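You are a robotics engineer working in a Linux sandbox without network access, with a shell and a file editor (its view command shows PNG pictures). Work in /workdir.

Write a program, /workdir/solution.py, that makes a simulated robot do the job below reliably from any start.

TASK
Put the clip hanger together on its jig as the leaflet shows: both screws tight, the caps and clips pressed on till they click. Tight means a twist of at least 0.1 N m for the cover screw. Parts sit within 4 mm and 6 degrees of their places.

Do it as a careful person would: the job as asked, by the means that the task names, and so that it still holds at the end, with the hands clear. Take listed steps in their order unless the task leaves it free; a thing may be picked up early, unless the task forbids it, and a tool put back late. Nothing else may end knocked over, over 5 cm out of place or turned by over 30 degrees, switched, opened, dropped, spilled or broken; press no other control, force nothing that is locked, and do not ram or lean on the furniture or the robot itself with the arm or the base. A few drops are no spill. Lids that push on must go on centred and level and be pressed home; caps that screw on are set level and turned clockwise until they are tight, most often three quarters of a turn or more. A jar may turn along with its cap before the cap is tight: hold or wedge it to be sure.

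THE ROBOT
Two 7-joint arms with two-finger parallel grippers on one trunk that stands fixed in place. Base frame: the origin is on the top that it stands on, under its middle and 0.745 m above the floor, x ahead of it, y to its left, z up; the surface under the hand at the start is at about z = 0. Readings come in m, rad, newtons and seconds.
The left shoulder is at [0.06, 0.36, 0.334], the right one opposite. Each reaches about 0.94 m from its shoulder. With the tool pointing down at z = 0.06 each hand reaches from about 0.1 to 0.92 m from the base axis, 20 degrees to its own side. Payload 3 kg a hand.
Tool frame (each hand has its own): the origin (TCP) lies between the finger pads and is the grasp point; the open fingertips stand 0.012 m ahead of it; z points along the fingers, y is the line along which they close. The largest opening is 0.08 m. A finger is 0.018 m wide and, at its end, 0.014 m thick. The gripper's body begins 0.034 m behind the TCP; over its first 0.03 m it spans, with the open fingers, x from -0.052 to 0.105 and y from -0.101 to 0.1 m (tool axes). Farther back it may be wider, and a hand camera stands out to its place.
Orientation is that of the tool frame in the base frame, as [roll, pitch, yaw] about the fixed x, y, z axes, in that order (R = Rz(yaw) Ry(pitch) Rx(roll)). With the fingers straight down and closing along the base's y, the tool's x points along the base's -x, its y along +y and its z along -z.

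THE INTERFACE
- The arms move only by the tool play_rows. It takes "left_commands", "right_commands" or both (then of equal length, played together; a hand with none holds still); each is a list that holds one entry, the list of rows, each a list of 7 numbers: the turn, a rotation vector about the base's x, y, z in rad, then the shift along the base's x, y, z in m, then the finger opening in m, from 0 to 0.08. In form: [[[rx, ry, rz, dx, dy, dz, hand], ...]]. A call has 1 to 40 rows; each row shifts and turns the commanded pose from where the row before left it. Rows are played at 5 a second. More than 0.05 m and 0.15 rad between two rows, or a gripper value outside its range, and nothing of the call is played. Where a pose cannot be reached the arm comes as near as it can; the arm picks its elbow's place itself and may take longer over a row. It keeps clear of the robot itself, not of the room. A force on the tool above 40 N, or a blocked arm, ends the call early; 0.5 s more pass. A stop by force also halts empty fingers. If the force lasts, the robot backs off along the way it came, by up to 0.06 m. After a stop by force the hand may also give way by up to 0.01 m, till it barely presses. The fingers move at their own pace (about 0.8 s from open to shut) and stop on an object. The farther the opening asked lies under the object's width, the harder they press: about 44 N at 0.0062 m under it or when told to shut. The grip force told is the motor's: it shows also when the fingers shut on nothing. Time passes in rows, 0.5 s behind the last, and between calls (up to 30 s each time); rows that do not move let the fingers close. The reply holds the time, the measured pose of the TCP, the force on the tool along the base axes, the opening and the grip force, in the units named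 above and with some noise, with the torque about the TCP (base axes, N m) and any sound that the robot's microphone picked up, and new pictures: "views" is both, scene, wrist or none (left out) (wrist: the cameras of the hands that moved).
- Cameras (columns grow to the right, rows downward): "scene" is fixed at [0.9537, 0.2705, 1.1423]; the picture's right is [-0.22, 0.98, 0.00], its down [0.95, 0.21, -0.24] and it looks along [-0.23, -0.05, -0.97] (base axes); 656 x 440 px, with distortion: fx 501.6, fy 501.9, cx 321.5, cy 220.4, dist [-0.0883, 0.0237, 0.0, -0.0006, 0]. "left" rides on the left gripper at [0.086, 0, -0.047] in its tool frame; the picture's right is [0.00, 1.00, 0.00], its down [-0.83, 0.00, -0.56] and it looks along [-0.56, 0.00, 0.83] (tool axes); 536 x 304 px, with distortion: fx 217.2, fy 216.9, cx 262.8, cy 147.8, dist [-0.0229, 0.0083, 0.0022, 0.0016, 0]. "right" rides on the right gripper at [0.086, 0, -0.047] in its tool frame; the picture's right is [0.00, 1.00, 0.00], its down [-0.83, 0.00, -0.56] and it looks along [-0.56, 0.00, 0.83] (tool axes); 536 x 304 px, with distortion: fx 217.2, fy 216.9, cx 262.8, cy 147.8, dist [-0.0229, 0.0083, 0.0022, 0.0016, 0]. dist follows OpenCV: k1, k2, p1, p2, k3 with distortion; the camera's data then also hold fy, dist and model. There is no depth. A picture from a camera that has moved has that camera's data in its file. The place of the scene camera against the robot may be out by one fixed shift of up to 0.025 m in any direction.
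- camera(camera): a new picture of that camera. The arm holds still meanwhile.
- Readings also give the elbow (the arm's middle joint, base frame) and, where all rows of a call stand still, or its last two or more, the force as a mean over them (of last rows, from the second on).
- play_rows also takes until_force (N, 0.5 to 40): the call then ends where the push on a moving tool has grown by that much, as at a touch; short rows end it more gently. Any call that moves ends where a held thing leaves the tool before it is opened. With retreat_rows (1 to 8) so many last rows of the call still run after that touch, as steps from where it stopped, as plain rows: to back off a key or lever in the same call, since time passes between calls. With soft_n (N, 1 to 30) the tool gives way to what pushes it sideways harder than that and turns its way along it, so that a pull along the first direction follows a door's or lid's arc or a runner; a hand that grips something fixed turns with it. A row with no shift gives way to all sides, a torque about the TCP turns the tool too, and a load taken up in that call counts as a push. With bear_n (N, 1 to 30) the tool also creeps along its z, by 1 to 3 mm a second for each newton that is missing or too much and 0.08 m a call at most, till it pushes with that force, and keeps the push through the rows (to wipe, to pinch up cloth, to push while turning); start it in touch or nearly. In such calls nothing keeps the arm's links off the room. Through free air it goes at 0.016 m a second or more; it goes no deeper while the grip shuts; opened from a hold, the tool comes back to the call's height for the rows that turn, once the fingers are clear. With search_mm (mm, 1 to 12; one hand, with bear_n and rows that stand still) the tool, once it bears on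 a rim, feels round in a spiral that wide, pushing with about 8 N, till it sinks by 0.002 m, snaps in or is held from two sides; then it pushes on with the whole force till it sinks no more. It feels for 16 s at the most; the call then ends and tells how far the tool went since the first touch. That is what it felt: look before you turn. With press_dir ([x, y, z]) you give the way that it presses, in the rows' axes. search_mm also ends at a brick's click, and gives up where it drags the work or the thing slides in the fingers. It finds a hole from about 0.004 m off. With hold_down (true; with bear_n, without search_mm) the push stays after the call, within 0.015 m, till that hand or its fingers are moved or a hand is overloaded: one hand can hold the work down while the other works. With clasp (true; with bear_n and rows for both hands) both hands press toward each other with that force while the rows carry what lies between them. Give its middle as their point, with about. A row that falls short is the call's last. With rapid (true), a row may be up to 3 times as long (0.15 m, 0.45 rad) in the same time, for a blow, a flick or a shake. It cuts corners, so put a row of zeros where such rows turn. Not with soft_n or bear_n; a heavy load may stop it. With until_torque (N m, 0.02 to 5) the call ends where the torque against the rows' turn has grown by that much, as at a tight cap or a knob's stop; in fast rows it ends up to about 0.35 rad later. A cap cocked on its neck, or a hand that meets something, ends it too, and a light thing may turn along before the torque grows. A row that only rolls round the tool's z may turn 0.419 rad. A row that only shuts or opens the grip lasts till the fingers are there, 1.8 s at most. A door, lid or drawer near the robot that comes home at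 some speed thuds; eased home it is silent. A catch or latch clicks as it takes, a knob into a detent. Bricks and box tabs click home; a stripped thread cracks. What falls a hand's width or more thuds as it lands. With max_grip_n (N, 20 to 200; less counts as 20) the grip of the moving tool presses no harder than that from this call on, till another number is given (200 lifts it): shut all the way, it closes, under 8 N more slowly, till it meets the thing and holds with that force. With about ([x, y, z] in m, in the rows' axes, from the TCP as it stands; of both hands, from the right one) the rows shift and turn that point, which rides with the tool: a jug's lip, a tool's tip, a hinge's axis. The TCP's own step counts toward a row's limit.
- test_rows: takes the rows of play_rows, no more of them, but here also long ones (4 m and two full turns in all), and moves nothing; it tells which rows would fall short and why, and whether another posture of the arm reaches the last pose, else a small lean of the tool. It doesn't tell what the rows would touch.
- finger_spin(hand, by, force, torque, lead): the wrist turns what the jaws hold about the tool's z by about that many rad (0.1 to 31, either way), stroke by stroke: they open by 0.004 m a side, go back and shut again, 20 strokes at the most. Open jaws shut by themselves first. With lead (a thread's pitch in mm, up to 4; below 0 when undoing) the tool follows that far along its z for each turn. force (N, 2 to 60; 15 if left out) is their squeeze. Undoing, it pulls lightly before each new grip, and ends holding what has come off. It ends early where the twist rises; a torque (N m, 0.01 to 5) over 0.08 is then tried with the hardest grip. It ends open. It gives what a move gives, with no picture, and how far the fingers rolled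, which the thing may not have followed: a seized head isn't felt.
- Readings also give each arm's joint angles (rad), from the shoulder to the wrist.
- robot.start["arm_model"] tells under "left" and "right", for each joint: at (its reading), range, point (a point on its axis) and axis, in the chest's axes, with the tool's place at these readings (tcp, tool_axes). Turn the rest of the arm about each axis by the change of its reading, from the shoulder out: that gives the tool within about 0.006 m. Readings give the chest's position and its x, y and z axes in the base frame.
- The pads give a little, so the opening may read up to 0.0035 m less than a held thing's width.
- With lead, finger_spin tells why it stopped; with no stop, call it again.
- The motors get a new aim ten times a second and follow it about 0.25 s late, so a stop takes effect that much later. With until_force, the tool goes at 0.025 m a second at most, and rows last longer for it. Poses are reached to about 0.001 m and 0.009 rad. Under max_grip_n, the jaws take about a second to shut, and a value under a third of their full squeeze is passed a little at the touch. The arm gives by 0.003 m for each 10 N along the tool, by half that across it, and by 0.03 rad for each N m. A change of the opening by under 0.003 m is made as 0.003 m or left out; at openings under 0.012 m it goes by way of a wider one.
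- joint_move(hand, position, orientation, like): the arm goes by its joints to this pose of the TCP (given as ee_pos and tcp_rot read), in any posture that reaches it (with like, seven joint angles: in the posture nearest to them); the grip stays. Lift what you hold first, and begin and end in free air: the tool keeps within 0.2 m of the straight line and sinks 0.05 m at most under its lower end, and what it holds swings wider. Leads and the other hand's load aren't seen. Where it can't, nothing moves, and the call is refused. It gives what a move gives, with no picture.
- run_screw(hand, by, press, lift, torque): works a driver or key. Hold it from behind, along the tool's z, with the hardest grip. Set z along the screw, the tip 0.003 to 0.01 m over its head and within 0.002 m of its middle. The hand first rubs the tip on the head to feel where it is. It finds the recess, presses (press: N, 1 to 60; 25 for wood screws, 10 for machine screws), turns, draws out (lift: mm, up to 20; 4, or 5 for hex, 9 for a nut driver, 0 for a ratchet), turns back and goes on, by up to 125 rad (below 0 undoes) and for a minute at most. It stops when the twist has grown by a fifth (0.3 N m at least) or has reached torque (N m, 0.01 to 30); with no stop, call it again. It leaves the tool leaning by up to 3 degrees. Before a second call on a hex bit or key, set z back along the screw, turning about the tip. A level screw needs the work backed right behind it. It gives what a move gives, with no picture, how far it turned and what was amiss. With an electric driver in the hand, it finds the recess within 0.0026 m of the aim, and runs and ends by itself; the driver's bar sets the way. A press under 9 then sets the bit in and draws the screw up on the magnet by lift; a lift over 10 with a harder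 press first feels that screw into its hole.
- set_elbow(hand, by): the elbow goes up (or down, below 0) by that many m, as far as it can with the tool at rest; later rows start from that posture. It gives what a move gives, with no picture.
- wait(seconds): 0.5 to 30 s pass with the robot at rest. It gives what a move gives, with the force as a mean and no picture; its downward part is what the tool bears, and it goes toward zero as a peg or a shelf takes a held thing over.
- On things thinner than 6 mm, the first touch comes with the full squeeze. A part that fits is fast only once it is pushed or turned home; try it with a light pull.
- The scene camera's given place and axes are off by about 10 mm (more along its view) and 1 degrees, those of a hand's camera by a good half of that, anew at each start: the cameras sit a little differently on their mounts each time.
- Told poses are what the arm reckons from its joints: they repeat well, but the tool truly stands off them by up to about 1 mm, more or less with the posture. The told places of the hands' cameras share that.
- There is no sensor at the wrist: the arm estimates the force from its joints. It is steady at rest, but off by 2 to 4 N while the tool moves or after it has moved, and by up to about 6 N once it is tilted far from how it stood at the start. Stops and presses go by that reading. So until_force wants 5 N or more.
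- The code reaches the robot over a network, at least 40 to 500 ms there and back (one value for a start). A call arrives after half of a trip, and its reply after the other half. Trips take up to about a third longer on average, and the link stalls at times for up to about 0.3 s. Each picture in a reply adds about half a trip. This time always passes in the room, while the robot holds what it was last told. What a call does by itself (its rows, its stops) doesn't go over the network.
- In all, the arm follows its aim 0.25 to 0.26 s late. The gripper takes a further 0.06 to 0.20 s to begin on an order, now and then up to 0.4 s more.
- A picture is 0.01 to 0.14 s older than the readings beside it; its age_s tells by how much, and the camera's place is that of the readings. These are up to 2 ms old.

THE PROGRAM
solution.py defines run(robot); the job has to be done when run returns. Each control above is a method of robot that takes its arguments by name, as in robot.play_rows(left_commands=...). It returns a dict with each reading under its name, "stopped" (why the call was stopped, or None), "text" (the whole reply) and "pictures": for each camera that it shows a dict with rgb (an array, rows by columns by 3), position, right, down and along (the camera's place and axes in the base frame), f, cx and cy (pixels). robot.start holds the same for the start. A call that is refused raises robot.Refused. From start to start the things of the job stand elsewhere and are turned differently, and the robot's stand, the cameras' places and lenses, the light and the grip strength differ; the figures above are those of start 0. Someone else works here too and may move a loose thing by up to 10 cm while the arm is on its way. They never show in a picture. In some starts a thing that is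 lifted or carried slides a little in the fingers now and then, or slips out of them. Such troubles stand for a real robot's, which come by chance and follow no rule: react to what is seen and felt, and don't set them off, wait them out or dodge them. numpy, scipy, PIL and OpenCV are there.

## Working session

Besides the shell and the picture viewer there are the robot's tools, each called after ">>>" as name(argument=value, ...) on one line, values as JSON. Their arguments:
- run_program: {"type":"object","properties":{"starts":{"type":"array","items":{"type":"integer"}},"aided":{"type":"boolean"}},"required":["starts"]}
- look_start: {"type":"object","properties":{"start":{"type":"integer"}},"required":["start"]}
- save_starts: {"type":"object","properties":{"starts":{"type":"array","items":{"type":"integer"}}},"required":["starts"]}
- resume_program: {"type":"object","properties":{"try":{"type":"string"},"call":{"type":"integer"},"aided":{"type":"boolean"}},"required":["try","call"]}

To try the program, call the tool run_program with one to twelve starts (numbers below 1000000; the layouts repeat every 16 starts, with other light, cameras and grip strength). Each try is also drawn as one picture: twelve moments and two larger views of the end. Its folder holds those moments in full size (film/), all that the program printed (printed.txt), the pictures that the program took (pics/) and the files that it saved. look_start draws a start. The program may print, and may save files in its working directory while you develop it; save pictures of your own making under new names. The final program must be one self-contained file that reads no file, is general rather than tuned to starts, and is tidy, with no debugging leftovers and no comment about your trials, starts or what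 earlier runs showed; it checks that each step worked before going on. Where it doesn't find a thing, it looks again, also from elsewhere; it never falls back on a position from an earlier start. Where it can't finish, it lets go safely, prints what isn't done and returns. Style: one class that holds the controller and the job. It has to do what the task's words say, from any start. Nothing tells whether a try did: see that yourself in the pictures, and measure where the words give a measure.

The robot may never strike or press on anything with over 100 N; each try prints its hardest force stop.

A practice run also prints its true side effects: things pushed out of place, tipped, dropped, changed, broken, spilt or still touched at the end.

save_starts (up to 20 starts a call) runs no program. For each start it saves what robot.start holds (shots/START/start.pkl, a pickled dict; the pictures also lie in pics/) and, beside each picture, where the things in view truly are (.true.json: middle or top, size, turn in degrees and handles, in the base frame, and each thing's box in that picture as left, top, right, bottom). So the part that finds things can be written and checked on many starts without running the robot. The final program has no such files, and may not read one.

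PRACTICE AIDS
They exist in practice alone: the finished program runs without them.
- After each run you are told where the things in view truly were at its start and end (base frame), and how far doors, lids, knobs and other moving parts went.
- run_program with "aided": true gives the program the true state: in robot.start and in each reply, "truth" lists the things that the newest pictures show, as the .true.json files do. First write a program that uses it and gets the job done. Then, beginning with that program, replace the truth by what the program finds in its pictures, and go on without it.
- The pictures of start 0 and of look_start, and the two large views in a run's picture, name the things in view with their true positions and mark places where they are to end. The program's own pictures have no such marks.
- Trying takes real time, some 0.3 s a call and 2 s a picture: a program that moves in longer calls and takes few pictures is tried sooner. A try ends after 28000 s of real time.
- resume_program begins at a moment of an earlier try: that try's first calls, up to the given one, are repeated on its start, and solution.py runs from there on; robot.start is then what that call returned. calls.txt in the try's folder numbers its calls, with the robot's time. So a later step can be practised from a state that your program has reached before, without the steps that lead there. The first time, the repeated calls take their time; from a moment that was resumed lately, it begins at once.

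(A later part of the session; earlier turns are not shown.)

```bash
cd /workdir && cat src/e_robot.py src/f_plan.py src/g_survey.py
```

```text
class Assembler:
    """The controller and the job.

    A hand's pose is that of its upright frame: the origin is the grasp point, z points back along the fingers,
    y is the closing line and the camera is on the side of -x.
    """

    def __init__(self, robot):
        self.robot = robot
        self.reply = robot.start
        self.arms = robot.start["arm_model"]
        self.chest = 1000 * np.array(robot.start["chest position"])
        self.aim = {hand: self.hand(hand) for hand in HANDS}
        self.opening = dict.fromkeys(HANDS, WIDE)
        self.mount = {camera: np.eye(4) for camera in HANDS + ("scene",)}
        self.cast = {camera: cast_of(picture["rgb"].astype(np.float32))
                     for camera, picture in robot.start["pictures"].items()}
        self.held = dict.fromkeys(HANDS)
        self.things = [self.thing("base", shift(*self.shoulder(hand)[:2])) for hand in HANDS]
        self.ceiling = 275.0
        self.jig = None
        self.clicks = 0

    # ------------------------------------------------------------ readings

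    def call(self, control, **arguments):
        self.reply = getattr(self.robot, control)(**arguments)
        self.clicks += any(sound in str(self.reply.get("heard")) for sound in ("snap", "click"))
        return self.reply

    def hand(self, hand):
        pose = shift(*1000 * np.array(self.reply[hand + "_ee_pos"]))
        pose[:3, :3] = Rotation.from_euler("xyz", self.reply[hand + "_tcp_rot"]).as_matrix()
        return pose @ DOWN

    def width(self, hand):
        return 1000 * self.reply[hand + "_gripper_width"]

    def force(self, hand):
        return np.array(self.reply[hand + "_contact_force"])

    def view(self, camera, picture):
        told = shift(*1000 * np.array(picture["position"]))
        told[:3, :3] = Rotation.from_matrix(np.c_[picture["right"], picture["down"], picture["along"]]).as_matrix()
        view = SimpleNamespace(
            camera=camera, rgb=picture["rgb"].astype(np.float32), told=told, pose=told @ self.mount[camera],
            matrix=np.array([[picture["f"], 0, picture["cx"]], [0, picture.get("fy", picture["f"]), picture["cy"]],
                             [0, 0, 1]]),
            lens=np.array(picture.get("dist", np.zeros(5)), float), cast=self.cast[camera],
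            clear=np.pad(np.ones(np.array(picture["rgb"].shape[:2]) - 4, np.float32), 2))
        view.maps = colours(view.rgb, view.cast)
        if camera in HANDS:
            view.hand, view.width = self.hand(camera), self.width(camera)
            self.mask_fingers(view, 0.5 if self.mount[camera][:3, 3].any() else 7.0)
        return view

    @staticmethod
    def mask_fingers(view, margin):
        half = view.width / 2
        for side in (-1, 1):
            for levels in (((-TIP, 0, 14.5, 9), (9, 0, 15.5, 9.5)), ((9, 6, 15.5, 9.5), (34, 14, 30, 11))):
                corners = [(sx * (depth + margin), side * (half + y), z - margin)
                           for z, inner, outer, depth in levels for y in (inner - margin, outer + margin)
                           for sx in (-1, 1)]
                cv2.fillConvexPoly(view.clear, shadow(view, apply(view.hand, corners)), 0)

    def snap(self, hand):
        """A picture from the hand's camera, with the arm at rest."""
        self.play(hand, [self.aim[hand]] * 2, views="wrist")
        return self.view(hand, self.reply["pictures"][hand])

    # ------------------------------------------------------------ the arms

    def shoulder(self, hand):
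        return self.chest + 1000 * np.array(self.arms[hand]["point"][0])

    def bearing(self, hand, pose):
        """The direction from the shoulder to the pose."""
        x, y, _ = pose[:3, 3] - self.shoulder(hand)
        return np.degrees(np.arctan2(y, x))

    def twist(self, hand, pose):
        """The hand's yaw, counted the way round that its wrist can go."""
        middle = self.bearing(hand, pose) + (-45 if hand == "left" else 45)
        return middle + wrap(yaw_of(pose) - middle)

    def links(self, hand, angles):
        """The hand's pose and the joints' points and axes at these joint angles."""
        arm = self.arms[hand]
        pose, points, axes = shift(*self.chest), [], []
        for point, axis, angle in zip(1000 * np.array(arm["point"]), unit(np.array(arm["axis"])), angles - arm["at"]):
            points.append(apply(pose, point))
            axes.append(pose[:3, :3] @ axis)
            joint = spin(*np.degrees(angle) * axis)
            joint[:3, 3] = point - joint[:3, :3] @ point
            pose = pose @ joint
        tool = shift(*1000 * np.array(arm["tcp"]))
        tool[:3, :3] = np.array(arm["tool_axes"]).T
        return pose @ tool @ DOWN, np.array(points), np.array(axes)

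    def posture(self, hand, pose):
        """The joints' points with the elbow up and the hand at the pose, or None if that is hard on the arm."""
        sign = self.arms[hand]["axis"][0][2]
        bearing = self.bearing(hand, pose)
        angles = np.array([np.radians(sign * bearing), 0.7, 0, 1.8, 0, 0.8,
                           np.radians(sign * (bearing - self.twist(hand, pose)))])
        free = [0, 1, 3, 4, 5, 6]
        for _ in range(16):
            now, points, axes = self.links(hand, angles)
            turn = cv2.Rodrigues(pose[:3, :3] @ now[:3, :3].T)[0].ravel()
            error = np.r_[(pose[:3, 3] - now[:3, 3]) / 300, turn]
            if norm(error) < 0.002:
                low, high = np.array(self.arms[hand]["range"]).T
                easy = angles[3] > 0.62 and abs(angles[4]) < 1.3
                return points if easy and np.all(np.minimum(angles - low, high - angles) > JOINT_MARGINS) else None
            jacobian = np.c_[np.cross(axes, now[:3, 3] - points) / 300, axes].T[:, free]
            step = jacobian.T @ np.linalg.solve(jacobian @ jacobian.T + 1e-4 * np.eye(6), error)
            angles[free] += step * min(1, 0.5 / np.abs(step).max())
        return None

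    def line(self, hand, start, end, stride=25.0):
        """Poses from start to end, a row apart, turning the way round that the wrist can go."""
        ends = np.array([np.r_[pose[:3, 3], turn_of(pose @ spin(z=-yaw_of(pose)))[:2], self.twist(hand, pose)]
                         for pose in (start, end)])
        span = ends[1] - ends[0]
        count = int(max(norm(span[:3]) / stride, (norm(span[3:5]) + abs(span[5])) / 8)) + 1
        return [shift(x, y, z) @ spin(a, b) @ spin(z=yaw)
                for x, y, z, a, b, yaw in np.linspace(*ends, count + 1)[1:]]

    def play(self, hand, poses, opening=None, **options):
        """Runs the hand through the poses; returns why it was stopped, or None."""
        if opening is not None:
            self.opening[hand] = float(np.clip(opening, 0, WIDE))
        for first in range(0, len(poses), 40):
            track = [self.aim[hand]] + poses[first:first + 40]
            steps = [gap(a, b) for a, b in zip(track, track[1:])]
            rows = [[*map(float, np.radians(step[3:])), *map(float, step[:3] / 1000), self.opening[hand] / 1000]
                    for step in steps]
            reply = self.call("play_rows", **{hand + "_commands": [rows]}, **options)
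            short = any(key.startswith(hand + " hand out of reach") for key in reply)
            astray = np.abs(gap(track[-1], self.hand(hand))).max() > 1.8
            self.aim[hand] = self.hand(hand) if reply["stopped"] or astray else track[-1]
            if reply["stopped"] or short:
                return reply["stopped"] or "out of reach"
        return None

    def move(self, hand, pose, stride=25.0, **options):
        return self.play(hand, self.line(hand, self.aim[hand], pose, stride), **options)

    def raise_elbow(self, hand):
        if abs(self.reply[hand + "_joint angles"][2]) > 0.3:
            self.call("set_elbow", hand=hand, by=0.3)

    # ------------------------------------------------------------ keeping clear

    @staticmethod
    def thing(kind, pose):
        return SimpleNamespace(kind=kind, pose=pose, model=MODELS[kind], fitted=False)

    @staticmethod
    def heights(things):
        """A map of how high the things stand, one mm to a cell."""
        prisms = [apply(thing.pose, prism) for thing in things for prism in thing.model.prisms]
        heights = np.zeros((2000, 1400), np.float32)
        for prism in sorted(prisms, key=lambda prism: prism[:, 2].max()):
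            hull = cv2.convexHull(np.int32(16 * (prism[:, :2] - CORNER)))
            cv2.fillConvexPoly(heights, hull, prism[:, 2].max(), shift=4)
        return heights

    def lying(self, without=None):
        """The known things that are in no hand."""
        apart = [held.thing for held in self.held.values() if held] + [without]
        return [thing for thing in self.things if not any(thing is other for other in apart)]

    def relief(self, without=None):
        """The height of all that lies about: as it is, and widened by 2, 7 and 12 mm."""
        heights = np.maximum(self.heights(self.lying(without)), self.ceiling)
        return {margin: cv2.dilate(heights, np.ones((2 * margin + 1,) * 2)) for margin in (0, 2, 7, 12)}

    @staticmethod
    def height_at(heights, points):
        column, row = np.clip(np.round(points[..., :2] - CORNER).astype(int), 0, (1399, 1999)).T
        return heights[row, column].T

    def depth(self, heights, points, floor=0.0):
        """How far the deepest of the points lies in the relief; below zero, how far it is above it."""
        return (np.maximum(self.height_at(heights, points), floor) - points[:, 2]).max()

    @staticmethod
    def fingers(opening):
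        return np.array([(x, side * (opening / 2 + y), z) for side in (-1, 1) for x in np.linspace(-9, 9, 5)
                         for y, z in ((0, -TIP), (5, -TIP), (10, -TIP), (14, -TIP), (16, 9), (22, 17), (28, 25))])

    def bulk(self, hand, pose):
        """Points on the gripper's body, the wrist and the forearm, or None if the pose is out of easy reach."""
        joints = self.posture(hand, pose)
        if joints is None:
            return None
        centres = [joints[4] + share * (joints[3] - joints[4]) for share in (0, 0.25, 0.5)]
        centres.append(apply(pose, (0, 0, 207)))
        return np.vstack([apply(pose, BODY)] + [centre + radius * BALL
                                                for centre, radius in zip(centres, (75, 70, 60, 55))])

    def is_clear(self, hand, pose, relief, margin=4.0):
        bulk = self.bulk(hand, pose)
        return bulk is not None and self.depth(relief[7], bulk) < -margin

    def way(self, hand, stops, relief):
        """The poses of the lowest clear way through the stops, and its cost."""
        poses = stops[:1] + [pose for a, b in zip(stops, stops[1:]) for pose in self.line(hand, a, b)]
        held = self.held[hand]
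        low = self.fingers(self.opening[hand])
        if held:
            low = np.vstack([low, apply(held.pose, held.thing.model.skin)])
        floor = 0 if len(poses) < 5 else 20 if held else 45
        heights, cost = [], len(poses)
        for pose in poses:
            bulk = self.bulk(hand, pose)
            if bulk is None:
                bulk, cost = apply(pose, BODY), cost + 50
            lift = max(self.depth(relief[12], apply(pose, low), floor) + 8, self.depth(relief[12], bulk) + 8, 0)
            heights.append(pose[2, 3] + lift)
            cost += lift / (20 if held else 100)
        raised = [shift(z=min(height, 400) - pose[2, 3]) @ pose
                  for pose, height in zip(poses, ndimage.maximum_filter1d(heights, 3))]
        corners = stops[:1] + raised + stops[-1:]
        return cost, [pose for a, b in zip(corners, corners[1:]) for pose in self.line(hand, a, b, 40)]

    def travel(self, hand, goal, opening=None, **options):
        """Takes the hand to the goal, over or round everything known; returns why it was stopped, or None."""
        self.raise_elbow(hand)
        if opening is not None:
            self.opening[hand] = opening
        start, relief = self.aim[hand], self.relief()
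        cost, poses = self.way(hand, [start, goal], relief)
        direct = self.line(hand, start, goal)
        if cost > 2 * len(direct) + 15:
            for radius in (120, 240):
                for x, y in arc(0, 0, radius, range(0, 360, 60)):
                    other = self.way(hand, [start, shift(x, y) @ direct[len(direct) // 2], goal], relief)
                    cost, poses = min((cost, poses), other, key=lambda way: way[0])
        return self.play(hand, poses, **options)

    def viewpoint(self, hand, point, distance, yaw, pitch=20.0):
        """A clear pose from which the hand's camera looks at the point, as near to the wish as can be."""
        relief = self.relief()
        changes = sorted((abs(turn) / 45 + abs(tip) / 12 + farther / 30, turn, tip, farther)
                         for turn in range(-180, 180, 30) for tip in range(-50, 21, 10) for farther in range(0, 241, 30))
        for _, turn, tip, farther in changes:
            pose = shift(*point) @ spin(z=yaw + turn) @ spin(y=pitch + tip) @ shift(*-LENS - SIGHT * (distance + farther))
            if self.depth(relief[12], apply(pose, self.fingers(self.opening[hand])), 15) < -8:
                if self.is_clear(hand, pose, relief, 10):
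                    return pose
        return None

    # ------------------------------------------------------------ finding things

    def park(self, hand):
        if norm(gap(self.aim[hand], PARKS[hand])[:3]) > 30:
            self.travel(hand, PARKS[hand])

    def look(self, hand, point, distance, yaw, pitch=20.0):
        """A list with the hand's view of the point; it is empty if the point can't be looked at."""
        self.park(HANDS[1 - HANDS.index(hand)])
        pose = self.viewpoint(hand, point, distance, yaw, pitch)
        if pose is None:
            return []
        self.travel(hand, pose)
        return [self.snap(hand)]

    def look_on_jig(self, hand, x, y, distance, yaw=0.0, pitch=20.0, z=PLATE_TOP):
        return self.look(hand, apply(self.jig.pose, (x, y, z)), distance, yaw_of(self.jig.pose) - 90 + yaw, pitch)

    @staticmethod
    def spot_jig(view, rough, turns=(0,)):
        yaws = [yaw_of(rough) + turn + change for turn in turns for change in range(-4, 5, 2)]
        return spot_colour([view], "jig", rough[:2, 3], 40, 0, 1.5, yaws)

    def find_jig(self):
        """Finds the jig by its green plate, and which way it faces by its blocks; returns the views taken."""
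        _, plate = best_of([spot_colour([self.view(camera, picture)], "plate", (550, 0), 600, 0, 3.0)
                            for camera, picture in self.reply["pictures"].items()])
        for x, y in [plate[:2, 3]] + [(x, y) for y in (100, 400, -150) for x in (650, 400)]:
            for view in self.look("left", (x, y, 0), 370, 0, 25):
                _, plate = spot_colour([view], "plate", (x, y), 300, 0, 3.0)
                score, pose = self.spot_jig(view, plate, (0, 180))
                if score > 0.4:
                    self.jig = self.thing("jig", pose)
                    self.things.append(self.jig)
                    return [view]
        raise RuntimeError("the jig was not found")

    def note_tall_things(self, views):
        """Notes where the leaflet and the screwdriver stand, so that the hands can go low."""
        self.things = [thing for thing in self.things if thing.kind not in ("leaflet", "screwdriver")]
        for view in views:
            view.pose = view.told @ self.mount[view.camera]
        score, pose = find_leaflet([masked(view, [self.jig], 15) for view in views], self.jig.pose)
        if score > 0.1:
            self.things.append(self.thing("leaflet", pose))
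        score, pose = best_of([spot([view], "screwdriver", view.pose[:2, 3], 450, 0) for view in views])
        if score > 0.33:
            self.things.append(self.thing("screwdriver", pose))
        self.ceiling = 0.0

    def calibrate(self, hand):
        """Measures how the hand's camera sits on its mount, from pictures of the jig."""
        if hand == "left":
            plan = [(0, 0, 230, 0, 30), (110, -20, 150, 0, 20), (-110, -20, 150, 0, 20), (-60, 0, 170, -80, 30),
                    (0, 0, 170, -170, 5), (60, 0, 170, 80, 0), (0, 0, 120, -10, 0)]
        else:
            plan = [(-70, 0, 230, 0, 10), (-130, -20, 150, 0, 10), (20, 0, 150, 0, 10), (-70, 0, 170, -60, 0),
                    (-70, 0, 170, 100, 25), (-70, 0, 170, 190, 25), (-50, 0, 130, 40, 0)]
        for turn in (0, 20, -20):
            views = [view for x, y, distance, yaw, pitch in plan
                     for view in self.look_on_jig(hand, x, y, distance, yaw + turn, pitch)]
            guesses = [self.spot_jig(view, self.jig.pose)[1] for view in views]
            mount, pose, error = calibrate(views, guesses, 20)
            if error < 0.6:
                self.mount[hand] = mount
                return pose
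        raise RuntimeError(f"the {hand} camera could not be calibrated")

    def prepare(self):
        """Finds the jig, calibrates the cameras and finds all that lies round the jig."""
        views = self.find_jig()
        for hand, side in zip(HANDS, (1, -1)):
            views += self.look_on_jig(hand, side * 420, 100, 370, 0, 25)
            views += self.look_on_jig(hand, side * 120, 250, 350, 180, 10, z=80)
        self.note_tall_things(views)
        self.calibrate("right")
        self.jig.pose = self.calibrate("left")
        self.note_tall_things(views)
        self.survey()

    def hide_others(self, view, kind, thing=None, work=True):
        """The view without the known things that could be taken for a part of this kind, the work included or not."""
        grounds = [] if "wood" in MODELS[kind].colours else ["board"]
        others = [other for other in self.things if other is not thing and other.kind not in grounds + ["jig"]
                  and (work or not other.fitted or other.kind == kind)]
        if kind in ("board", "left arm", "right arm"):
            return masked(masked(view, others, 2), [SimpleNamespace(pose=self.jig.pose, model=MODELS["blocks"])], 2)
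        if kind in ("screw", "clip"):
            return masked(masked(view, others, 6), [SimpleNamespace(pose=self.jig.pose, model=MODELS["blocks"])], 3)
        return masked(view, others, 2)

    def floors(self, kind, pose):
        """The heights on which a part may lie there: those of the table, the board, the jig's plate or the work."""
        points = apply(pose, MODELS[kind].skin)
        heights = self.height_at(self.heights([thing for thing in self.things if thing.kind in ("jig", "board")]), points)
        floors = {0.0 if height < 4 else 8.0 if height < 10 or 16.9 < height < 19 else PLATE_TOP for height in heights}
        floors |= set(self.height_at(self.heights([thing for thing in self.things if thing.fitted]), points).round()) - {0}
        return sorted(floors | {18.0} if 8 in floors and kind in ("cover", "yoke") else floors)

    def seek(self, views, kind, centre, reach, thing=None):
        """The rough pose of the thing, or of another part of its kind than those known, or None."""
        views = [self.hide_others(view, kind, thing) for view in views]
        if not views:
            return None
        score, pose = spot(views, kind, centre, reach, 0 if thing is None else min(thing.pose[2, 3], 18))
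        if kind != "board":
            middle = apply(pose, MODELS[kind].middle)
            score, pose = best_of([spot(views, kind, middle, 15, floor) for floor in self.floors(kind, pose)])
        return pose if score > SURE.get(kind, 0.52) else None

    def note_board(self, views):
        pose = self.seek(views, "board", self.jig.pose[:2, 3], 620)
        if pose is not None:
            views = [view for view in views if norm(view.pose[:2, 3] - pose[:2, 3]) < 260]
            poses = [pose @ spin(z=turn + change) for turn in (0, 180) for change in (-1.5, 0, 1.5)]
            _, pose = search(views, MODELS["board"], poses, 6, 1.0)
            self.things.append(self.thing("board", refine(views, "board", pose, LEVEL)[0]))

    def note_parts(self, views):
        for index, kind in enumerate(PARTS):
            if sum(thing.kind == kind for thing in self.things) > PARTS[:index].count(kind):
                continue
            pose = self.seek(views, kind, self.jig.pose[:2, 3], 620)
            if pose is not None:
                self.things.append(self.thing(kind, pose))
        plates = sorted((thing for thing in self.things if thing.kind in ("cover", "yoke") and not thing.fitted),
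                        key=lambda thing: darkness(views, thing.pose))
        if len(plates) == 2:
            for thing, kind in zip(plates, ("yoke", "cover")):
                thing.kind, thing.model = kind, MODELS[kind]

    def survey(self):
        """Looks the table over, from other sides if need be, till every loose part is found."""
        for shifted, yaw in ((0, 0), (70, 50), (-70, -50)):
            views = [view for hand, side in zip(HANDS, (1, -1))
                     for x, y in ((140, -140), (140, 70), (140, 280), (430, 280), (430, 70), (430, -140))
                     for view in self.look_on_jig(hand, side * x + shifted, y + shifted / 2, 270, yaw, z=0)]
            self.things = [thing for thing in self.things if thing.fitted or thing.kind not in PARTS + ["board"]]
            self.note_board(views)
            self.note_parts(views)
            if sum(thing.kind in PARTS for thing in self.things) == len(PARTS):
                return
```

```bash
cd /workdir && cat src/h_pick.py src/i_fit.py
```

```text
    # ------------------------------------------------------------ taking and carrying

    def holds(self, thing):
        """The ways to hold a thing, cheapest first: the hand's pose in its frame, with an opening and a cost."""
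        holds = []
        for grip in thing.model.grips:
            for lean in (0, -10, 10, -20, 20, -30, 30):
                for rise in (0, grip.slack / 2, grip.slack):
                    corner = 4 * np.sin(np.radians(abs(lean)))
                    pose = grip.pose @ shift(z=rise + corner) @ spin(y=lean) @ shift(-5 * np.sign(lean), 0, TIP)
                    holds += [SimpleNamespace(pose=pose, width=grip.width, opening=min(grip.width + spare, WIDE),
                                              play=grip.play, suits=grip.cost < 1 and not lean,
                                              cost=grip.cost + abs(lean) / 10 + rise / 5 + 8 / spare)
                              for spare in (14, 7)]
        return sorted(holds, key=lambda hold: hold.cost)

    def has_room(self, pose, hold, relief):
        fingers = np.vstack([self.fingers(hold.opening), self.fingers(hold.width)])
        return self.depth(relief[2], apply(pose, fingers)) < 0 and self.depth(relief[7], apply(pose, BODY)) < -4

    def can_reach(self, hand, pose, relief):
        return self.is_clear(hand, pose, relief) and self.posture(hand, shift(z=45) @ pose) is not None

    def plan(self, thing, seats, hands=HANDS, direct=False, relief=None):
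        """The best way to take the thing, or None; seat is set if the hand can go on to fit it there."""
        relief = relief or self.relief(thing)
        best = None
        for hold in self.holds(thing):
            pose = thing.pose @ hold.pose
            if thing.kind == "screw" and not hold.play > 2 and not hold.suits:
                continue
            if best and hold.cost >= best.cost or direct and not hold.suits or not self.has_room(pose, hold, relief):
                continue
            for hand in hands:
                if self.can_reach(hand, pose, relief):
                    seat = next((seat for seat in seats if hold.suits
                                 and norm(apply(seat, hold.pose[:3, 3])[:2] - self.shoulder(hand)[:2]) < 770
                                 and self.can_reach(hand, seat @ hold.pose, relief)), None)
                    cost = hold.cost + 4 * (seat is None)
                    cost += norm(pose[:2, 3] - self.shoulder(hand)[:2]) / 1000
                    if (not best or cost < best.cost) and not (direct and seat is None):
                        best = SimpleNamespace(hand=hand, hold=hold, seat=seat, cost=cost)
        return best

    def measure(self, thing, pose, views):
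        """A loose part's exact pose from a rough one, after the share of its edges that agree with it."""
        kind = thing.kind
        views = [self.hide_others(view, kind, thing, False) for view in views]
        if kind == "screw":
            return best_of([refine_screw(views, apply(pose, thing.model.middle), floor) for floor in self.floors(kind, pose)])
        pose, share = refine(views, kind, pose, LEVEL if kind == "cap" else FREE)
        floor = min(self.floors(kind, pose), key=lambda floor: abs(floor - pose[2, 3]))
        if kind != "hook" and tilt_of(pose) < (25 if kind == "bar" else 8) and abs(pose[2, 3] - floor) < 6:
            flat, flat_share = refine(views, kind, frame(*pose[:2, 3], floor, yaw_of(pose)), LEVEL)
            if flat_share > share - 0.1:
                return flat_share, flat
        return share, pose

    def inspect(self, hand, thing):
        """Looks closely at a loose part and notes how it lies; returns the views, none if it isn't there."""
        kind, middle = thing.kind, apply(thing.pose, thing.model.middle)
        yaw, pitch = self.bearing(hand, thing.pose), 20
        if kind in ACROSS:
            yaw, pitch = yaw + wrap(2 * (yaw_of(thing.pose) + ACROSS[kind] - yaw)) / 2, 0 if kind == "clip" else 20
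        views = self.look(hand, middle, NEAR.get(kind, 130), yaw, pitch)
        poses = [pose for pose in (self.seek(views, kind, middle, 60, thing), thing.pose) if pose is not None]
        share, pose = best_of([self.measure(thing, pose, views) for pose in poses]) if views else (0, None)
        if share < 0.55:
            return []
        thing.pose = pose
        if kind == "clip" and jaw_sign(views[0], pose) < 0:
            thing.pose = pose @ frame(0, -20, 0, 180)
        return views

    def find_again(self, hand, thing):
        """Seeks a part that is not where it was: first round that place, then on the whole table."""
        middle = apply(thing.pose, thing.model.middle)
        for turn in (0, 70):
            views = self.look(hand, middle, 280, self.bearing(hand, thing.pose) + turn)
            pose = self.seek(views, thing.kind, middle, 200, thing)
            if pose is not None:
                thing.pose = pose
                return
        self.survey()

    def set_fingers(self, hand, opening):
        self.play(hand, [self.aim[hand]], opening)

    def ease(self, hand):
        """Takes the pressure off after a touch."""
        self.move(hand, shift(z=max(self.force(hand)[2], 0) / STIFFNESS) @ self.aim[hand])

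    def pick(self, hand, thing, hold, views):
        """Grips the thing, if a last look finds it unmoved; returns whether it is in the hand."""
        self.travel(hand, shift(z=45) @ thing.pose @ hold.pose, hold.opening)
        view = self.snap(hand)
        share, pose = self.measure(thing, thing.pose, [view])
        if share < 0.35 or norm((apply(pose, thing.model.middle) - apply(thing.pose, thing.model.middle))[:2]) > 6:
            return False
        _, thing.pose = self.measure(thing, pose, views + [view])
        goal = thing.pose @ hold.pose
        self.move(hand, shift(z=30) @ goal)
        if self.move(hand, goal, 4, until_force=8):
            self.ease(hand)
        x, _, z = (inv(goal) @ self.hand(hand))[:3, 3]
        if z < 2.5:
            self.set_fingers(hand, 0)
            if -hold.play - 2 < self.width(hand) - hold.width < hold.play and self.width(hand) > 3:
                self.held[hand] = SimpleNamespace(thing=thing, width=self.width(hand),
                                                  pose=shift(-x, 0, -z) @ inv(hold.pose))
                return True
            self.set_fingers(hand, hold.opening)
        self.move(hand, shift(z=30) @ goal)
        return False

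    def let_go(self, hand, spare=8.0):
        """Opens the fingers and lifts the hand off."""
        held, self.held[hand] = self.held[hand], None
        held.thing.pose = self.hand(hand) @ held.pose
        self.set_fingers(hand, max(held.width + spare, 14))
        self.move(hand, shift(z=30) @ self.aim[hand], 10)

    def is_holding(self, hand):
        """Whether the part is still in the hand; if not, it is noted as lying below."""
        held = self.held[hand]
        if held and abs(self.width(hand) - held.width) > 2.5:
            self.let_go(hand)
            held.thing.pose = frame(*held.thing.pose[:2, 3], 0, yaw_of(held.thing.pose))
        return self.held[hand] is not None

    def carry(self, hand, goal):
        """Takes the held part to the hand's goal; returns whether it arrived."""
        for _ in range(3):
            stopped = self.travel(hand, goal)
            if not self.is_holding(hand) or not stopped:
                break
        return self.held[hand] is not None and not stopped

    def free_places(self, thing, relief):
        """Poses on and round the jig in which the thing would lie flat and clear, the handiest first."""
        now, rest = thing.pose, LYING if thing.kind == "screw" else shift(*-thing.model.middle[:2])
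        spots = np.array([(x, y, 0) for x in range(-400, 401, 20) for y in range(-130, 211, 20)], float)
        places = []
        for yaw in range(0, 360, 30):
            points = spots[:, None] + apply(spin(z=yaw) @ rest, thing.model.skin)
            inside = np.all(np.abs(points[..., :2] - (0, 40)) < (430, 190), axis=(1, 2))
            low = self.height_at(relief[0], apply(self.jig.pose, points)).min(1)
            high = self.height_at(relief[12], apply(self.jig.pose, points)).max(1)
            for (x, y, _), floor in zip(spots[inside & (low == high)], low[inside & (low == high)]):
                pose = self.jig.pose @ frame(x, y, floor, yaw) @ rest
                if floor in (0, PLATE_TOP):
                    turn = abs(wrap(yaw_of(pose) - yaw_of(now)))
                    places.append((norm(pose[:2, 3] - now[:2, 3]) / 100 + turn / 90 + (floor == 0), pose))
        return [pose for _, pose in sorted(places, key=lambda place: place[0])]

    def put_down(self, hand, pose):
        goal = pose @ inv(self.held[hand].pose)
        if self.carry(hand, shift(z=14) @ goal):
            if self.move(hand, shift(z=-4) @ goal, 2, until_force=6):
                self.ease(hand)
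            self.let_go(hand)

    def ferry(self, hand, seats):
        """Lays the held part where a hand can take it in a way that suits its seat."""
        held, relief = self.held[hand], self.relief()
        fitters = [other for other in HANDS if norm(seats[0][:2, 3] - self.shoulder(other)[:2]) < 760]
        for pose in self.free_places(held.thing, relief):
            near = [other for other in fitters if norm(pose[:2, 3] - self.shoulder(other)[:2]) < 730]
            if near and self.can_reach(hand, pose @ inv(held.pose), relief):
                if self.plan(self.thing(held.thing.kind, pose), seats, near, True, relief):
                    return self.put_down(hand, pose)
        self.put_down(hand, held.thing.pose)

    def take(self, kind, seats):
        """Gets a loose part of this kind into a hand that can fit it; returns that hand and its seat."""
        for _ in range(12):
            loose = [thing for thing in self.things if thing.kind == kind and not thing.fitted]
            if not loose:
                self.survey()
                continue
            plans = [(self.plan(thing, seats), thing) for thing in loose]
            plan, thing = min(plans, key=lambda pair: pair[0].cost if pair[0] else np.inf)
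            hand = plan.hand if plan else HANDS[int(thing.pose[1, 3] < 0)]
            views = self.inspect(hand, thing)
            if not views:
                self.find_again(hand, thing)
                continue
            plan = self.plan(thing, seats, [hand])
            if plan and self.pick(hand, thing, plan.hold, views):
                if plan.seat is not None:
                    return hand, plan.seat
                self.ferry(hand, seats)
        raise RuntimeError(f"the {kind} could not be taken")

    # ------------------------------------------------------------ fitting parts

    def work(self):
        return [self.jig] + [thing for thing in self.things if thing.fitted]

    def part(self, kind):
        return next(thing for thing in self.work() if thing.kind == kind)

    def layer(self, view, thing, heights):
        """What fit needs to find those edges of a thing that nothing hides."""
        edges = carried(thing.pose, thing.model.edges)
        rays = unit(view.pose[:3, 3] - edges[:, :3])
        starts = edges[:, :3] + edges[:, 3:6] * 0.7 + (0, 0, 1.5)
        points = starts[:, None] + rays[:, None] * np.arange(0, 70, 1.5)[:, None]
        free = np.all(self.height_at(heights, points) < points[..., 2], axis=1)
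        return view, view.rgb @ TINTS.get(thing.kind, RED), thing.model.edges[free]

    def locate(self, view, things):
        """The move that takes these things from where they are noted to where the view shows them."""
        heights = self.heights(self.lying())
        layers = [(view, image, carried(inv(self.jig.pose) @ thing.pose, edges)) for thing in things
                  if thing.model.edges is not None for _, image, edges in [self.layer(view, thing, heights)] if len(edges)]
        pose, share = fit(layers, self.jig.pose, (2, 2, 1, 0.3, 0.3, 0.5), (4, 2.5, 1.5))
        return pose @ inv(self.jig.pose)

    def measure_held(self, hand, view):
        """Notes how the part lies in the hand, in which it may have slid; returns whether it was found there."""
        held = self.held[hand]
        layers = [(view, image, carried(held.pose, edges))
                  for _, image, edges in layers_of(view, held.thing.kind, view.hand @ held.pose)]
        trials = []
        for slides in ([(0, 0, 0)], SLIDES):
            trials += [fit(layers, view.hand @ shift(x, 0, z) @ spin(y=pitch), HELD, reaches)[::-1]
                       for x, z, pitch in slides for reaches in ((4, 2, 1.5), (9, 5, 2.5, 1.5))]
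            share, pose = max(trials, key=lambda trial: trial[0] - 0.02 * norm(gap(np.eye(4), inv(view.hand) @ trial[1]) / HELD))
            if share > 0.65:
                break
        if share > 0.5:
            held.pose = inv(view.hand) @ pose @ held.pose
        held.thing.pose = view.hand @ held.pose
        return share > 0.5

    def aim_at(self, hand, seat):
        """The hand's pose that puts its part on the seat, by a picture that shows both."""
        view = self.snap(hand)
        if self.held[hand].thing.model.edges is not None:
            self.measure_held(hand, view)
        seen = self.locate(masked(view, [self.held[hand].thing], 2), self.work()) @ seat
        return frame(*seen[:2, 3], seat[2, 3], yaw_of(seen)) @ inv(self.held[hand].pose)

    def settle(self, hand, goal):
        """Comes down to the goal, always from the same side because the joints stick, and makes good what is amiss."""
        out = unit(np.r_[goal[:2, 3] - self.shoulder(hand)[:2], 0])
        aside = np.r_[-3 * out[1], 3 * out[0], 10, 1.5 * out[:2], 2]
        target = goal
        for _ in range(2):
            self.play(hand, self.line(hand, self.aim[hand], nudge(target, aside))
                      + [nudge(target, share * aside) for share in (1, 0.6, 0.3, 0.1, 0, 0)])
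            error = gap(self.hand(hand), goal)
            if norm(error[:2]) < 0.45 and norm(error[3:5]) < 0.4 and abs(error[5]) < 0.25:
                break
            target = nudge(self.aim[hand], error)

    def lower(self, hand, goal, beyond, force=7.0):
        """Goes straight down till it touches; returns how far the hand then is above the goal."""
        drop = self.hand(hand)[2, 3] - goal[2, 3] + beyond
        touched = self.move(hand, shift(z=-drop) @ self.aim[hand], 1.2, until_force=force)
        height = self.hand(hand)[2, 3] - goal[2, 3]
        if touched:
            self.ease(hand)
        return height

    def feel(self, hand, goal, reach=3.0, force=10.0):
        """Feels round for the way down; returns how far the hand then is above the goal."""
        self.play(hand, [self.aim[hand]] * 2, bear_n=force, search_mm=reach, press_dir=[0, 0, -1])
        self.aim[hand] = self.hand(hand)
        return self.hand(hand)[2, 3] - goal[2, 3]

    def insert(self, hand, seat, depth):
        """Lowers the held part onto its seat, whose guides it meets that far above; returns whether it is there."""
        for _ in range(3):
            if not self.carry(hand, shift(z=depth + 25) @ seat @ inv(self.held[hand].pose)):
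                return False
            goal = self.aim_at(hand, seat)
            self.move(hand, shift(z=depth + 6) @ goal)
            goal = self.aim_at(hand, seat)
            self.settle(hand, shift(z=depth + 3) @ goal)
            height = self.lower(hand, goal, 4)
            for _ in range(2):
                if height > 2:
                    height = self.feel(hand, goal)
            if height < max(depth / 3, 2.5):
                return True
            self.move(hand, shift(z=depth + 6) @ goal, 5)
        return False

    def press(self, hand, slant):
        """Pushes down ever harder, and toward the hook by the share slant of that, till it clicks."""
        clicks, rest, start, total = self.clicks, self.force(hand) * (1, 1, 0), self.hand(hand), np.zeros(3)
        for _ in range(24):
            force = self.force(hand) - rest
            step = np.r_[(force[:2] + slant * max(force[2], 0) * self.jig.pose[:2, 1]) / 8, -1.2]
            if self.clicks > clicks or norm(self.force(hand)) > 37:
                break
            if self.play(hand, [shift(*step) @ self.aim[hand]] * 2):
                return self.ease(hand)
            total += step
        self.move(hand, shift(*-total) @ shift(z=gap(start, self.hand(hand))[2]) @ self.aim[hand], 3)
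        self.aim[hand] = self.hand(hand)

    def review(self, hand, point):
        """Looks at this point of the work and notes where its parts lie now; returns the view."""
        x, y, z = apply(inv(self.jig.pose), point)
        view, = self.look_on_jig(hand, x / 2, y / 2, 170, z=z)
        view.pose = inv(self.locate(view, [self.jig])) @ view.pose
        heights = self.heights(self.lying())
        for thing in self.work()[1:]:
            if thing.model.edges is not None:
                layer = self.layer(view, thing, heights)
                if len(layer[2]) > 12:
                    thing.pose, _ = fit([layer], thing.pose, LEVEL, (4, 2.5, 1.5))
        return view

    def check(self, hand, thing, seat):
        """Looks whether the part lies on its seat."""
        thing.pose, thing.fitted = seat, True
        view = self.review(hand, apply(seat, thing.model.middle))
        pose, share = fit([self.layer(view, thing, self.heights(self.lying()))], thing.pose, (2, 2, 1, 1, 1, 2), (4, 2.5, 1.5))
        if share < 0.6 or np.abs(apply(pose, thing.model.skin) - apply(seat, thing.model.skin)).max() > 4.5:
            thing.pose, thing.fitted = pose, False
        return thing.fitted

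    def touch(self, hand, point, opening):
        """Lowers the fingertips onto what stands up to 10 mm above the point; returns how high that is."""
        goal = frame(*point, self.bearing(hand, shift(*point))) @ shift(z=TIP)
        self.travel(hand, shift(z=22) @ goal, opening)
        self.settle(hand, shift(z=13) @ goal)
        return self.lower(hand, goal, 3, 6)

    def straddle(self, hand, depth):
        """Takes the closed fingers from the top of a screw's head to its two sides."""
        top = self.aim[hand]
        self.move(hand, shift(z=3) @ top)
        self.set_fingers(hand, 20)
        self.move(hand, shift(z=-depth) @ top, 2)

    def lift_off(self, hand):
        self.set_fingers(hand, 20)
        self.move(hand, shift(z=12) @ self.aim[hand], 6)

    def run_down(self, hand, thing, seat):
        """Turns the screw that stands on the seat till its head is on the cover; returns whether it is."""
        point = (*seat[:2, 3], self.part("cover").pose[2, 3] + 5)
        thing.pose, thing.fitted = seat, True
        cover = self.touch(hand, point, 22)
        self.lift_off(hand)
        for _ in range(6):
            head = self.touch(hand, point, 0) - cover
            if cover > 2.5 or head < 4.5:
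                break
            self.straddle(hand, 3.2)
            self.call("finger_spin", hand=hand, by=min(2 * np.pi * (head - 3.5), 19), force=20, torque=0.08, lead=1)
            self.aim[hand] = self.hand(hand)
            self.lift_off(hand)
        self.move(hand, shift(z=12) @ self.aim[hand], 6)
        thing.fitted = cover < 2.5 and 3 < head < 4.5
        thing.pose = shift(*point) @ (shift(z=-11) if thing.fitted else LYING)
        return thing.fitted

    def tighten(self, hand, screw):
        """Turns a screw that is run down till the twist has risen and the pads slip at their hardest grip."""
        self.touch(hand, apply(screw.pose, (0, 0, 11)), 0)
        self.straddle(hand, 2.6)
        start, risen = self.aim[hand], False
        for stroke in range(6):
            self.move(hand, start @ spin(z=50), opening=20)
            self.set_fingers(hand, 0)
            if abs(self.width(hand) - 10) > 2.5:
                break
            risen |= bool(self.move(hand, start @ spin(z=-50), until_torque=0.13))
            self.move(hand, start @ spin(z=-60), until_torque=0.35)
            self.set_fingers(hand, 20)
            if risen and stroke >= 2:
                self.lift_off(hand)
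                return
        self.lift_off(hand)
        raise RuntimeError("a screw did not get tight")

    def fit_part(self, kind, seats, depth):
        for _ in range(5):
            hand, seat = self.take(kind, seats)
            thing = self.held[hand].thing
            if self.insert(hand, seat, depth):
                self.let_go(hand, 6)
                if (self.run_down if kind == "screw" else self.check)(hand, thing, seat):
                    return
            elif self.held[hand]:
                self.ferry(hand, seats)
        raise RuntimeError(f"the {kind} could not be fitted")
```

```bash
cd /workdir && cat harness.py x_dev.py x_job.py x_cap.py ed.py
```

```text
import pickle as _pk, base64 as _b64, zlib as _zl, sys as _sys, traceback as _tb
_n=[0]; _tag=['']; _calls=[0]; _seen={}
_view=Assembler.view
def _who():
    f=_sys._getframe(2)
    while f and f.f_code.co_name in('snap','play','move','look','look_on_jig','<listcomp>','_logged','w'): f=f.f_back
    return f.f_code.co_name.replace('_','')
def _logged(self,camera,picture):
    v=_view(self,camera,picture); _n[0]+=1
    d=dict(vars(v)); d['rgb']=picture['rgb']; d['maps']=None; d['clear']=d['clear'].astype(np.uint8); d['truth']=self.reply.get('truth'); d['time']=self.reply.get('time_s'); d['call']=_calls[0]
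    d['things']=[(t.kind,t.pose.copy(),t.fitted) for t in self.things]; d['held']={h:(x.thing.kind,x.pose.copy()) for h,x in self.held.items() if x}
    _pk.dump(d,open(f'view_{_n[0]:03d}_{_who()}{_tag[0]}.pkl','wb')); v.number=_n[0]
    return v
Assembler.view=_logged
_call=Assembler.call
_log=open('log.txt','w') if 'DV' not in globals() else None
def L(*a): print(*a,file=_log,flush=True)
def _counted(self,control,**k):
    r=_call(self,control,**k); _calls[0]+=1
    h=k.get('hand') or ('left' if 'left_commands' in k else 'right')
    o=' '.join(f'{x[:7]}={S(y)}' for x,y in k.items() if 'commands' not in x and x!='hand')
    odd={x:y for x,y in r.items() if not x.startswith(('left_','right_','chest','stopped in')) and 'joints allow' not in x and x not in('text','pictures','truth','time_s','stopped')}
    L('   #%d %.0fs %s %s %s'%(_calls[0],r['time_s'],_who(),h[0],'' if control=='play_rows' else control),o or '',P(self.hand(h)),'w%.1f'%self.width(h),'F',np.round(r[h+'_contact_force'],0),(r['stopped'] or '').replace('the force on the tool changed by as much as was asked','TOUCH').replace('it sank and bears again, or is held from two sides','SANK').split('; the commanded')[0].replace('stopped in ',''),odd or '')
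    return r
Assembler.call=_counted
np.set_printoptions(suppress=True)
def P(T): return 'None' if T is None else '(%.1f %.1f %.1f y%.1f t%.1f)'%(*T[:3,3],yaw_of(T),tilt_of(T))
_KIND={'pinned yoke':('yoke',(0,0,11.5)),'brass hook':('hook',(0,43.5,7)),'left hanger arm':('left arm',(-96.5,-28.5,16.5)),'right hanger arm':('right arm',(96.5,-28.5,16.5)),
 'yoke cover':('cover',(0,0,2.5)),'cranked trouser bar':('bar',(0,-12.5,7.5)),'cover screw':('screw',(0,0,7.5)),'domed cap':('cap',(0,0,8)),'trouser clip':('clip',(0,-10,7)),
 'fittings board':('board',(0,0,9)),'leaflet':('leaflet',(0,96,132.5)),'stubby screwdriver':('screwdriver',None)}
def true_things(truth):
    if isinstance(truth,dict): truth=truth['things']
    out=[]
    for t in truth or []:
        if t['name'] not in _KIND: continue
        k,c=_KIND[t['name']]; p=1000*np.array(t['centre'])
        T=frame(p[0],p[1],0) if c is None else frame(*p,t['yaw'])@shift(*-np.array(c))
        out.append((k,T,p,t))
    return out
def ERR(a,kind,pose):
    c=apply(pose,_KIND2[kind]); o=[x for x in true_things(a.reply.get('truth')) if x[0]==kind]
    if not o: return ''
    k,T,p,t=min(o,key=lambda x:norm(x[2]-c)); turn=MODELS[kind].turn
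    return 'err %s yaw %.1f tilt %s'%((c-p).round(1),(yaw_of(pose)-t['yaw']+turn/2)%turn-turn/2,t['tilt'])
_KIND2={k:c or (0,0,52) for k,c in _KIND.values()}
def save(a,name):
    d={k:v for k,v in vars(a).items() if k not in('robot','reply')}; ms=[t.model for t in a.things]
    for t in a.things: t.model=None
    _pk.dump((_calls[0],_n[0],d),open(f'state_{name}.pkl','wb')); L('STATE',name,_calls[0])
    for t,m in zip(a.things,ms): t.model=m
def restore(robot):
    a=Assembler.__new__(Assembler); _calls[0],_n[0],d=_pk.loads(_zl.decompress(_b64.b64decode(_STATE))); a.clicks=0; vars(a).update(d); a.robot=robot; a.reply=robot.start
    for t in a.things: t.model=MODELS[t.kind]
    return a
def trace(name,show=None,owner=None):
    f=getattr(Assembler,name)
    def w(self,*x,**k):
        r=f(self,*x,**k); L(name,*(S(y) for y in x),'->',S(r),show(self,r,*x) if show else ''); return r
    setattr(Assembler,name,w)
def S(y):
    if isinstance(y,np.ndarray): return P(y) if y.shape==(4,4) else str(y.round(1)) if y.size<8 else 'arr'
    if isinstance(y,(list,tuple)): return '['+' '.join(S(z) for z in y[:6])+']'
    if isinstance(y,SimpleNamespace): return y.kind+P(y.pose) if hasattr(y,'kind') else 'v%s'%y.number if hasattr(y,'number') else '{'+' '.join(k+'='+S(v) for k,v in vars(y).items() if k not in('grip',))+'}'
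    return '%.2f'%y if isinstance(y,(float,np.floating)) else str(y)
def TX(r): return ' | '.join(l for l in r['text'].split('\n') if not l.startswith(('right_','chest','left_joint','left_elbow','left_ee','left_tcp','truth')))
def TR(a,name):
    t=a.reply.get('truth') or []
    if isinstance(t,dict): t=t['things']
    return [x for x in t if x['name']==name]
_s=spot
def spot(views,kind,*x):
    r=_s(views,kind,*x); L('  spot',kind,'%.2f'%r[0],P(r[1])); return r
_f=fit
def fit(layers,pose,spread,reaches):
    r=_f(layers,pose,spread,reaches)
    if reaches[-1]==1.5: L('  fit',_who(),[len(l[2]) for l in layers],'%.2f'%r[1],gap(np.eye(4),inv(pose)@r[0]).round(2))
    return r
trace('measure',lambda a,r,t,p,v:ERR(a,t.kind,r[1])); trace('inspect'); trace('pick'); trace('find_again'); trace('put_down'); trace('lower'); trace('feel'); trace('aim_at'); trace('insert'); trace('take')
trace('check',lambda a,r,h,t,s:' | '.join(o.kind+str(gap(np.eye(4),inv(a.jig.pose)@o.pose).round(2)) for o in a.work()[1:]))
def run(robot):
    a=restore(robot) if _STATE else Assembler(robot)
    if not _STATE: a.prepare(); save(a,'prep')
    try: JOB(a)
    except Exception as e: print(_tb.format_exc()[-600:])
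    print('fitted',[t.kind for t in a.things if t.fitted],a.reply['time_s'])
def has(a,k,n=1): return sum(t.kind==k and t.fitted for t in a.things)>=n
trace('touch'); trace('run_down')
def W(a,x,y,z,yaw=0): 
    p=a.part('yoke').pose; return frame(*p[:2,3],0,yaw_of(p))@frame(x,y,z,yaw)
def JOB(a):
    if not has(a,'yoke'): a.fit_part('yoke',[a.jig.pose@shift(z=12)],5); save(a,'yoke')
    for k,z,d in(('hook',16,12),('right arm',16,19),('left arm',16,19),('cover',30,5)):
        if not has(a,k): a.fit_part(k,[W(a,0,0,z)],d); save(a,k.replace(' ',''))
    for n,x in((1,24),(2,-24)):
        if not has(a,'screw',n): a.fit_part('screw',[W(a,x,0,28.5,y-90) for y in sorted(ROUND,key=lambda y:abs(wrap(y)))],6.5); save(a,'screw%d'%n)
    if not has(a,'bar'):
        for s in[t for t in a.things if t.kind=='screw']: a.tighten('left',s); a.snap('left'); print([t['yaw'] for t in TR(a,'cover screw')])
        a.review('left',W(a,0,-60,30)[:3,3])
        r,l=(apply(a.part(k).pose,(s*STUD[0],STUD[1],14)) for k,s in(('right arm',1),('left arm',-1))); L('studs',r,l,norm(r-l))
        a.fit_part('bar',[frame(*(r+l)/2,np.degrees(np.arctan2(*(r-l)[1::-1])))],19); save(a,'bar')
def JOB(a):
    hand='left'; a.aim[hand]=a.hand(hand); t=a.held[hand].thing
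    a.let_go(hand,8); a.snap(hand); print(TR(a,'trouser clip'))
    a.set_fingers(hand,0)
    goal=frame(*apply(t.pose,(0,1,14+TIP)),yaw_of(a.hand(hand)))
    a.settle(hand,shift(z=5)@goal); print(a.lower(hand,goal,3))
    _p=a.play
    def play(h,poses,*x,**k):
        r=_p(h,poses,*x,**k); print(P(a.hand(h)),a.force(h),a.reply.get('heard')); return r
    a.play=play
    a.press(hand,0.15); a.play=_p
    a.move(hand,shift(z=30)@a.aim[hand]); a.snap(hand); print(TR(a,'trouser clip'))
def sub(f,a,b):
    f='/workdir/'+f; s=open(f).read(); assert s.count(a)==1,(f,a,s.count(a)); open(f,'w').write(s.replace(a,b))
def between(f,a,b,new):
    f='/workdir/'+f; s=open(f).read(); i=s.index(a); j=s.index(b,i) if b else len(s); open(f,'w').write(s[:i]+new+s[j:])
```

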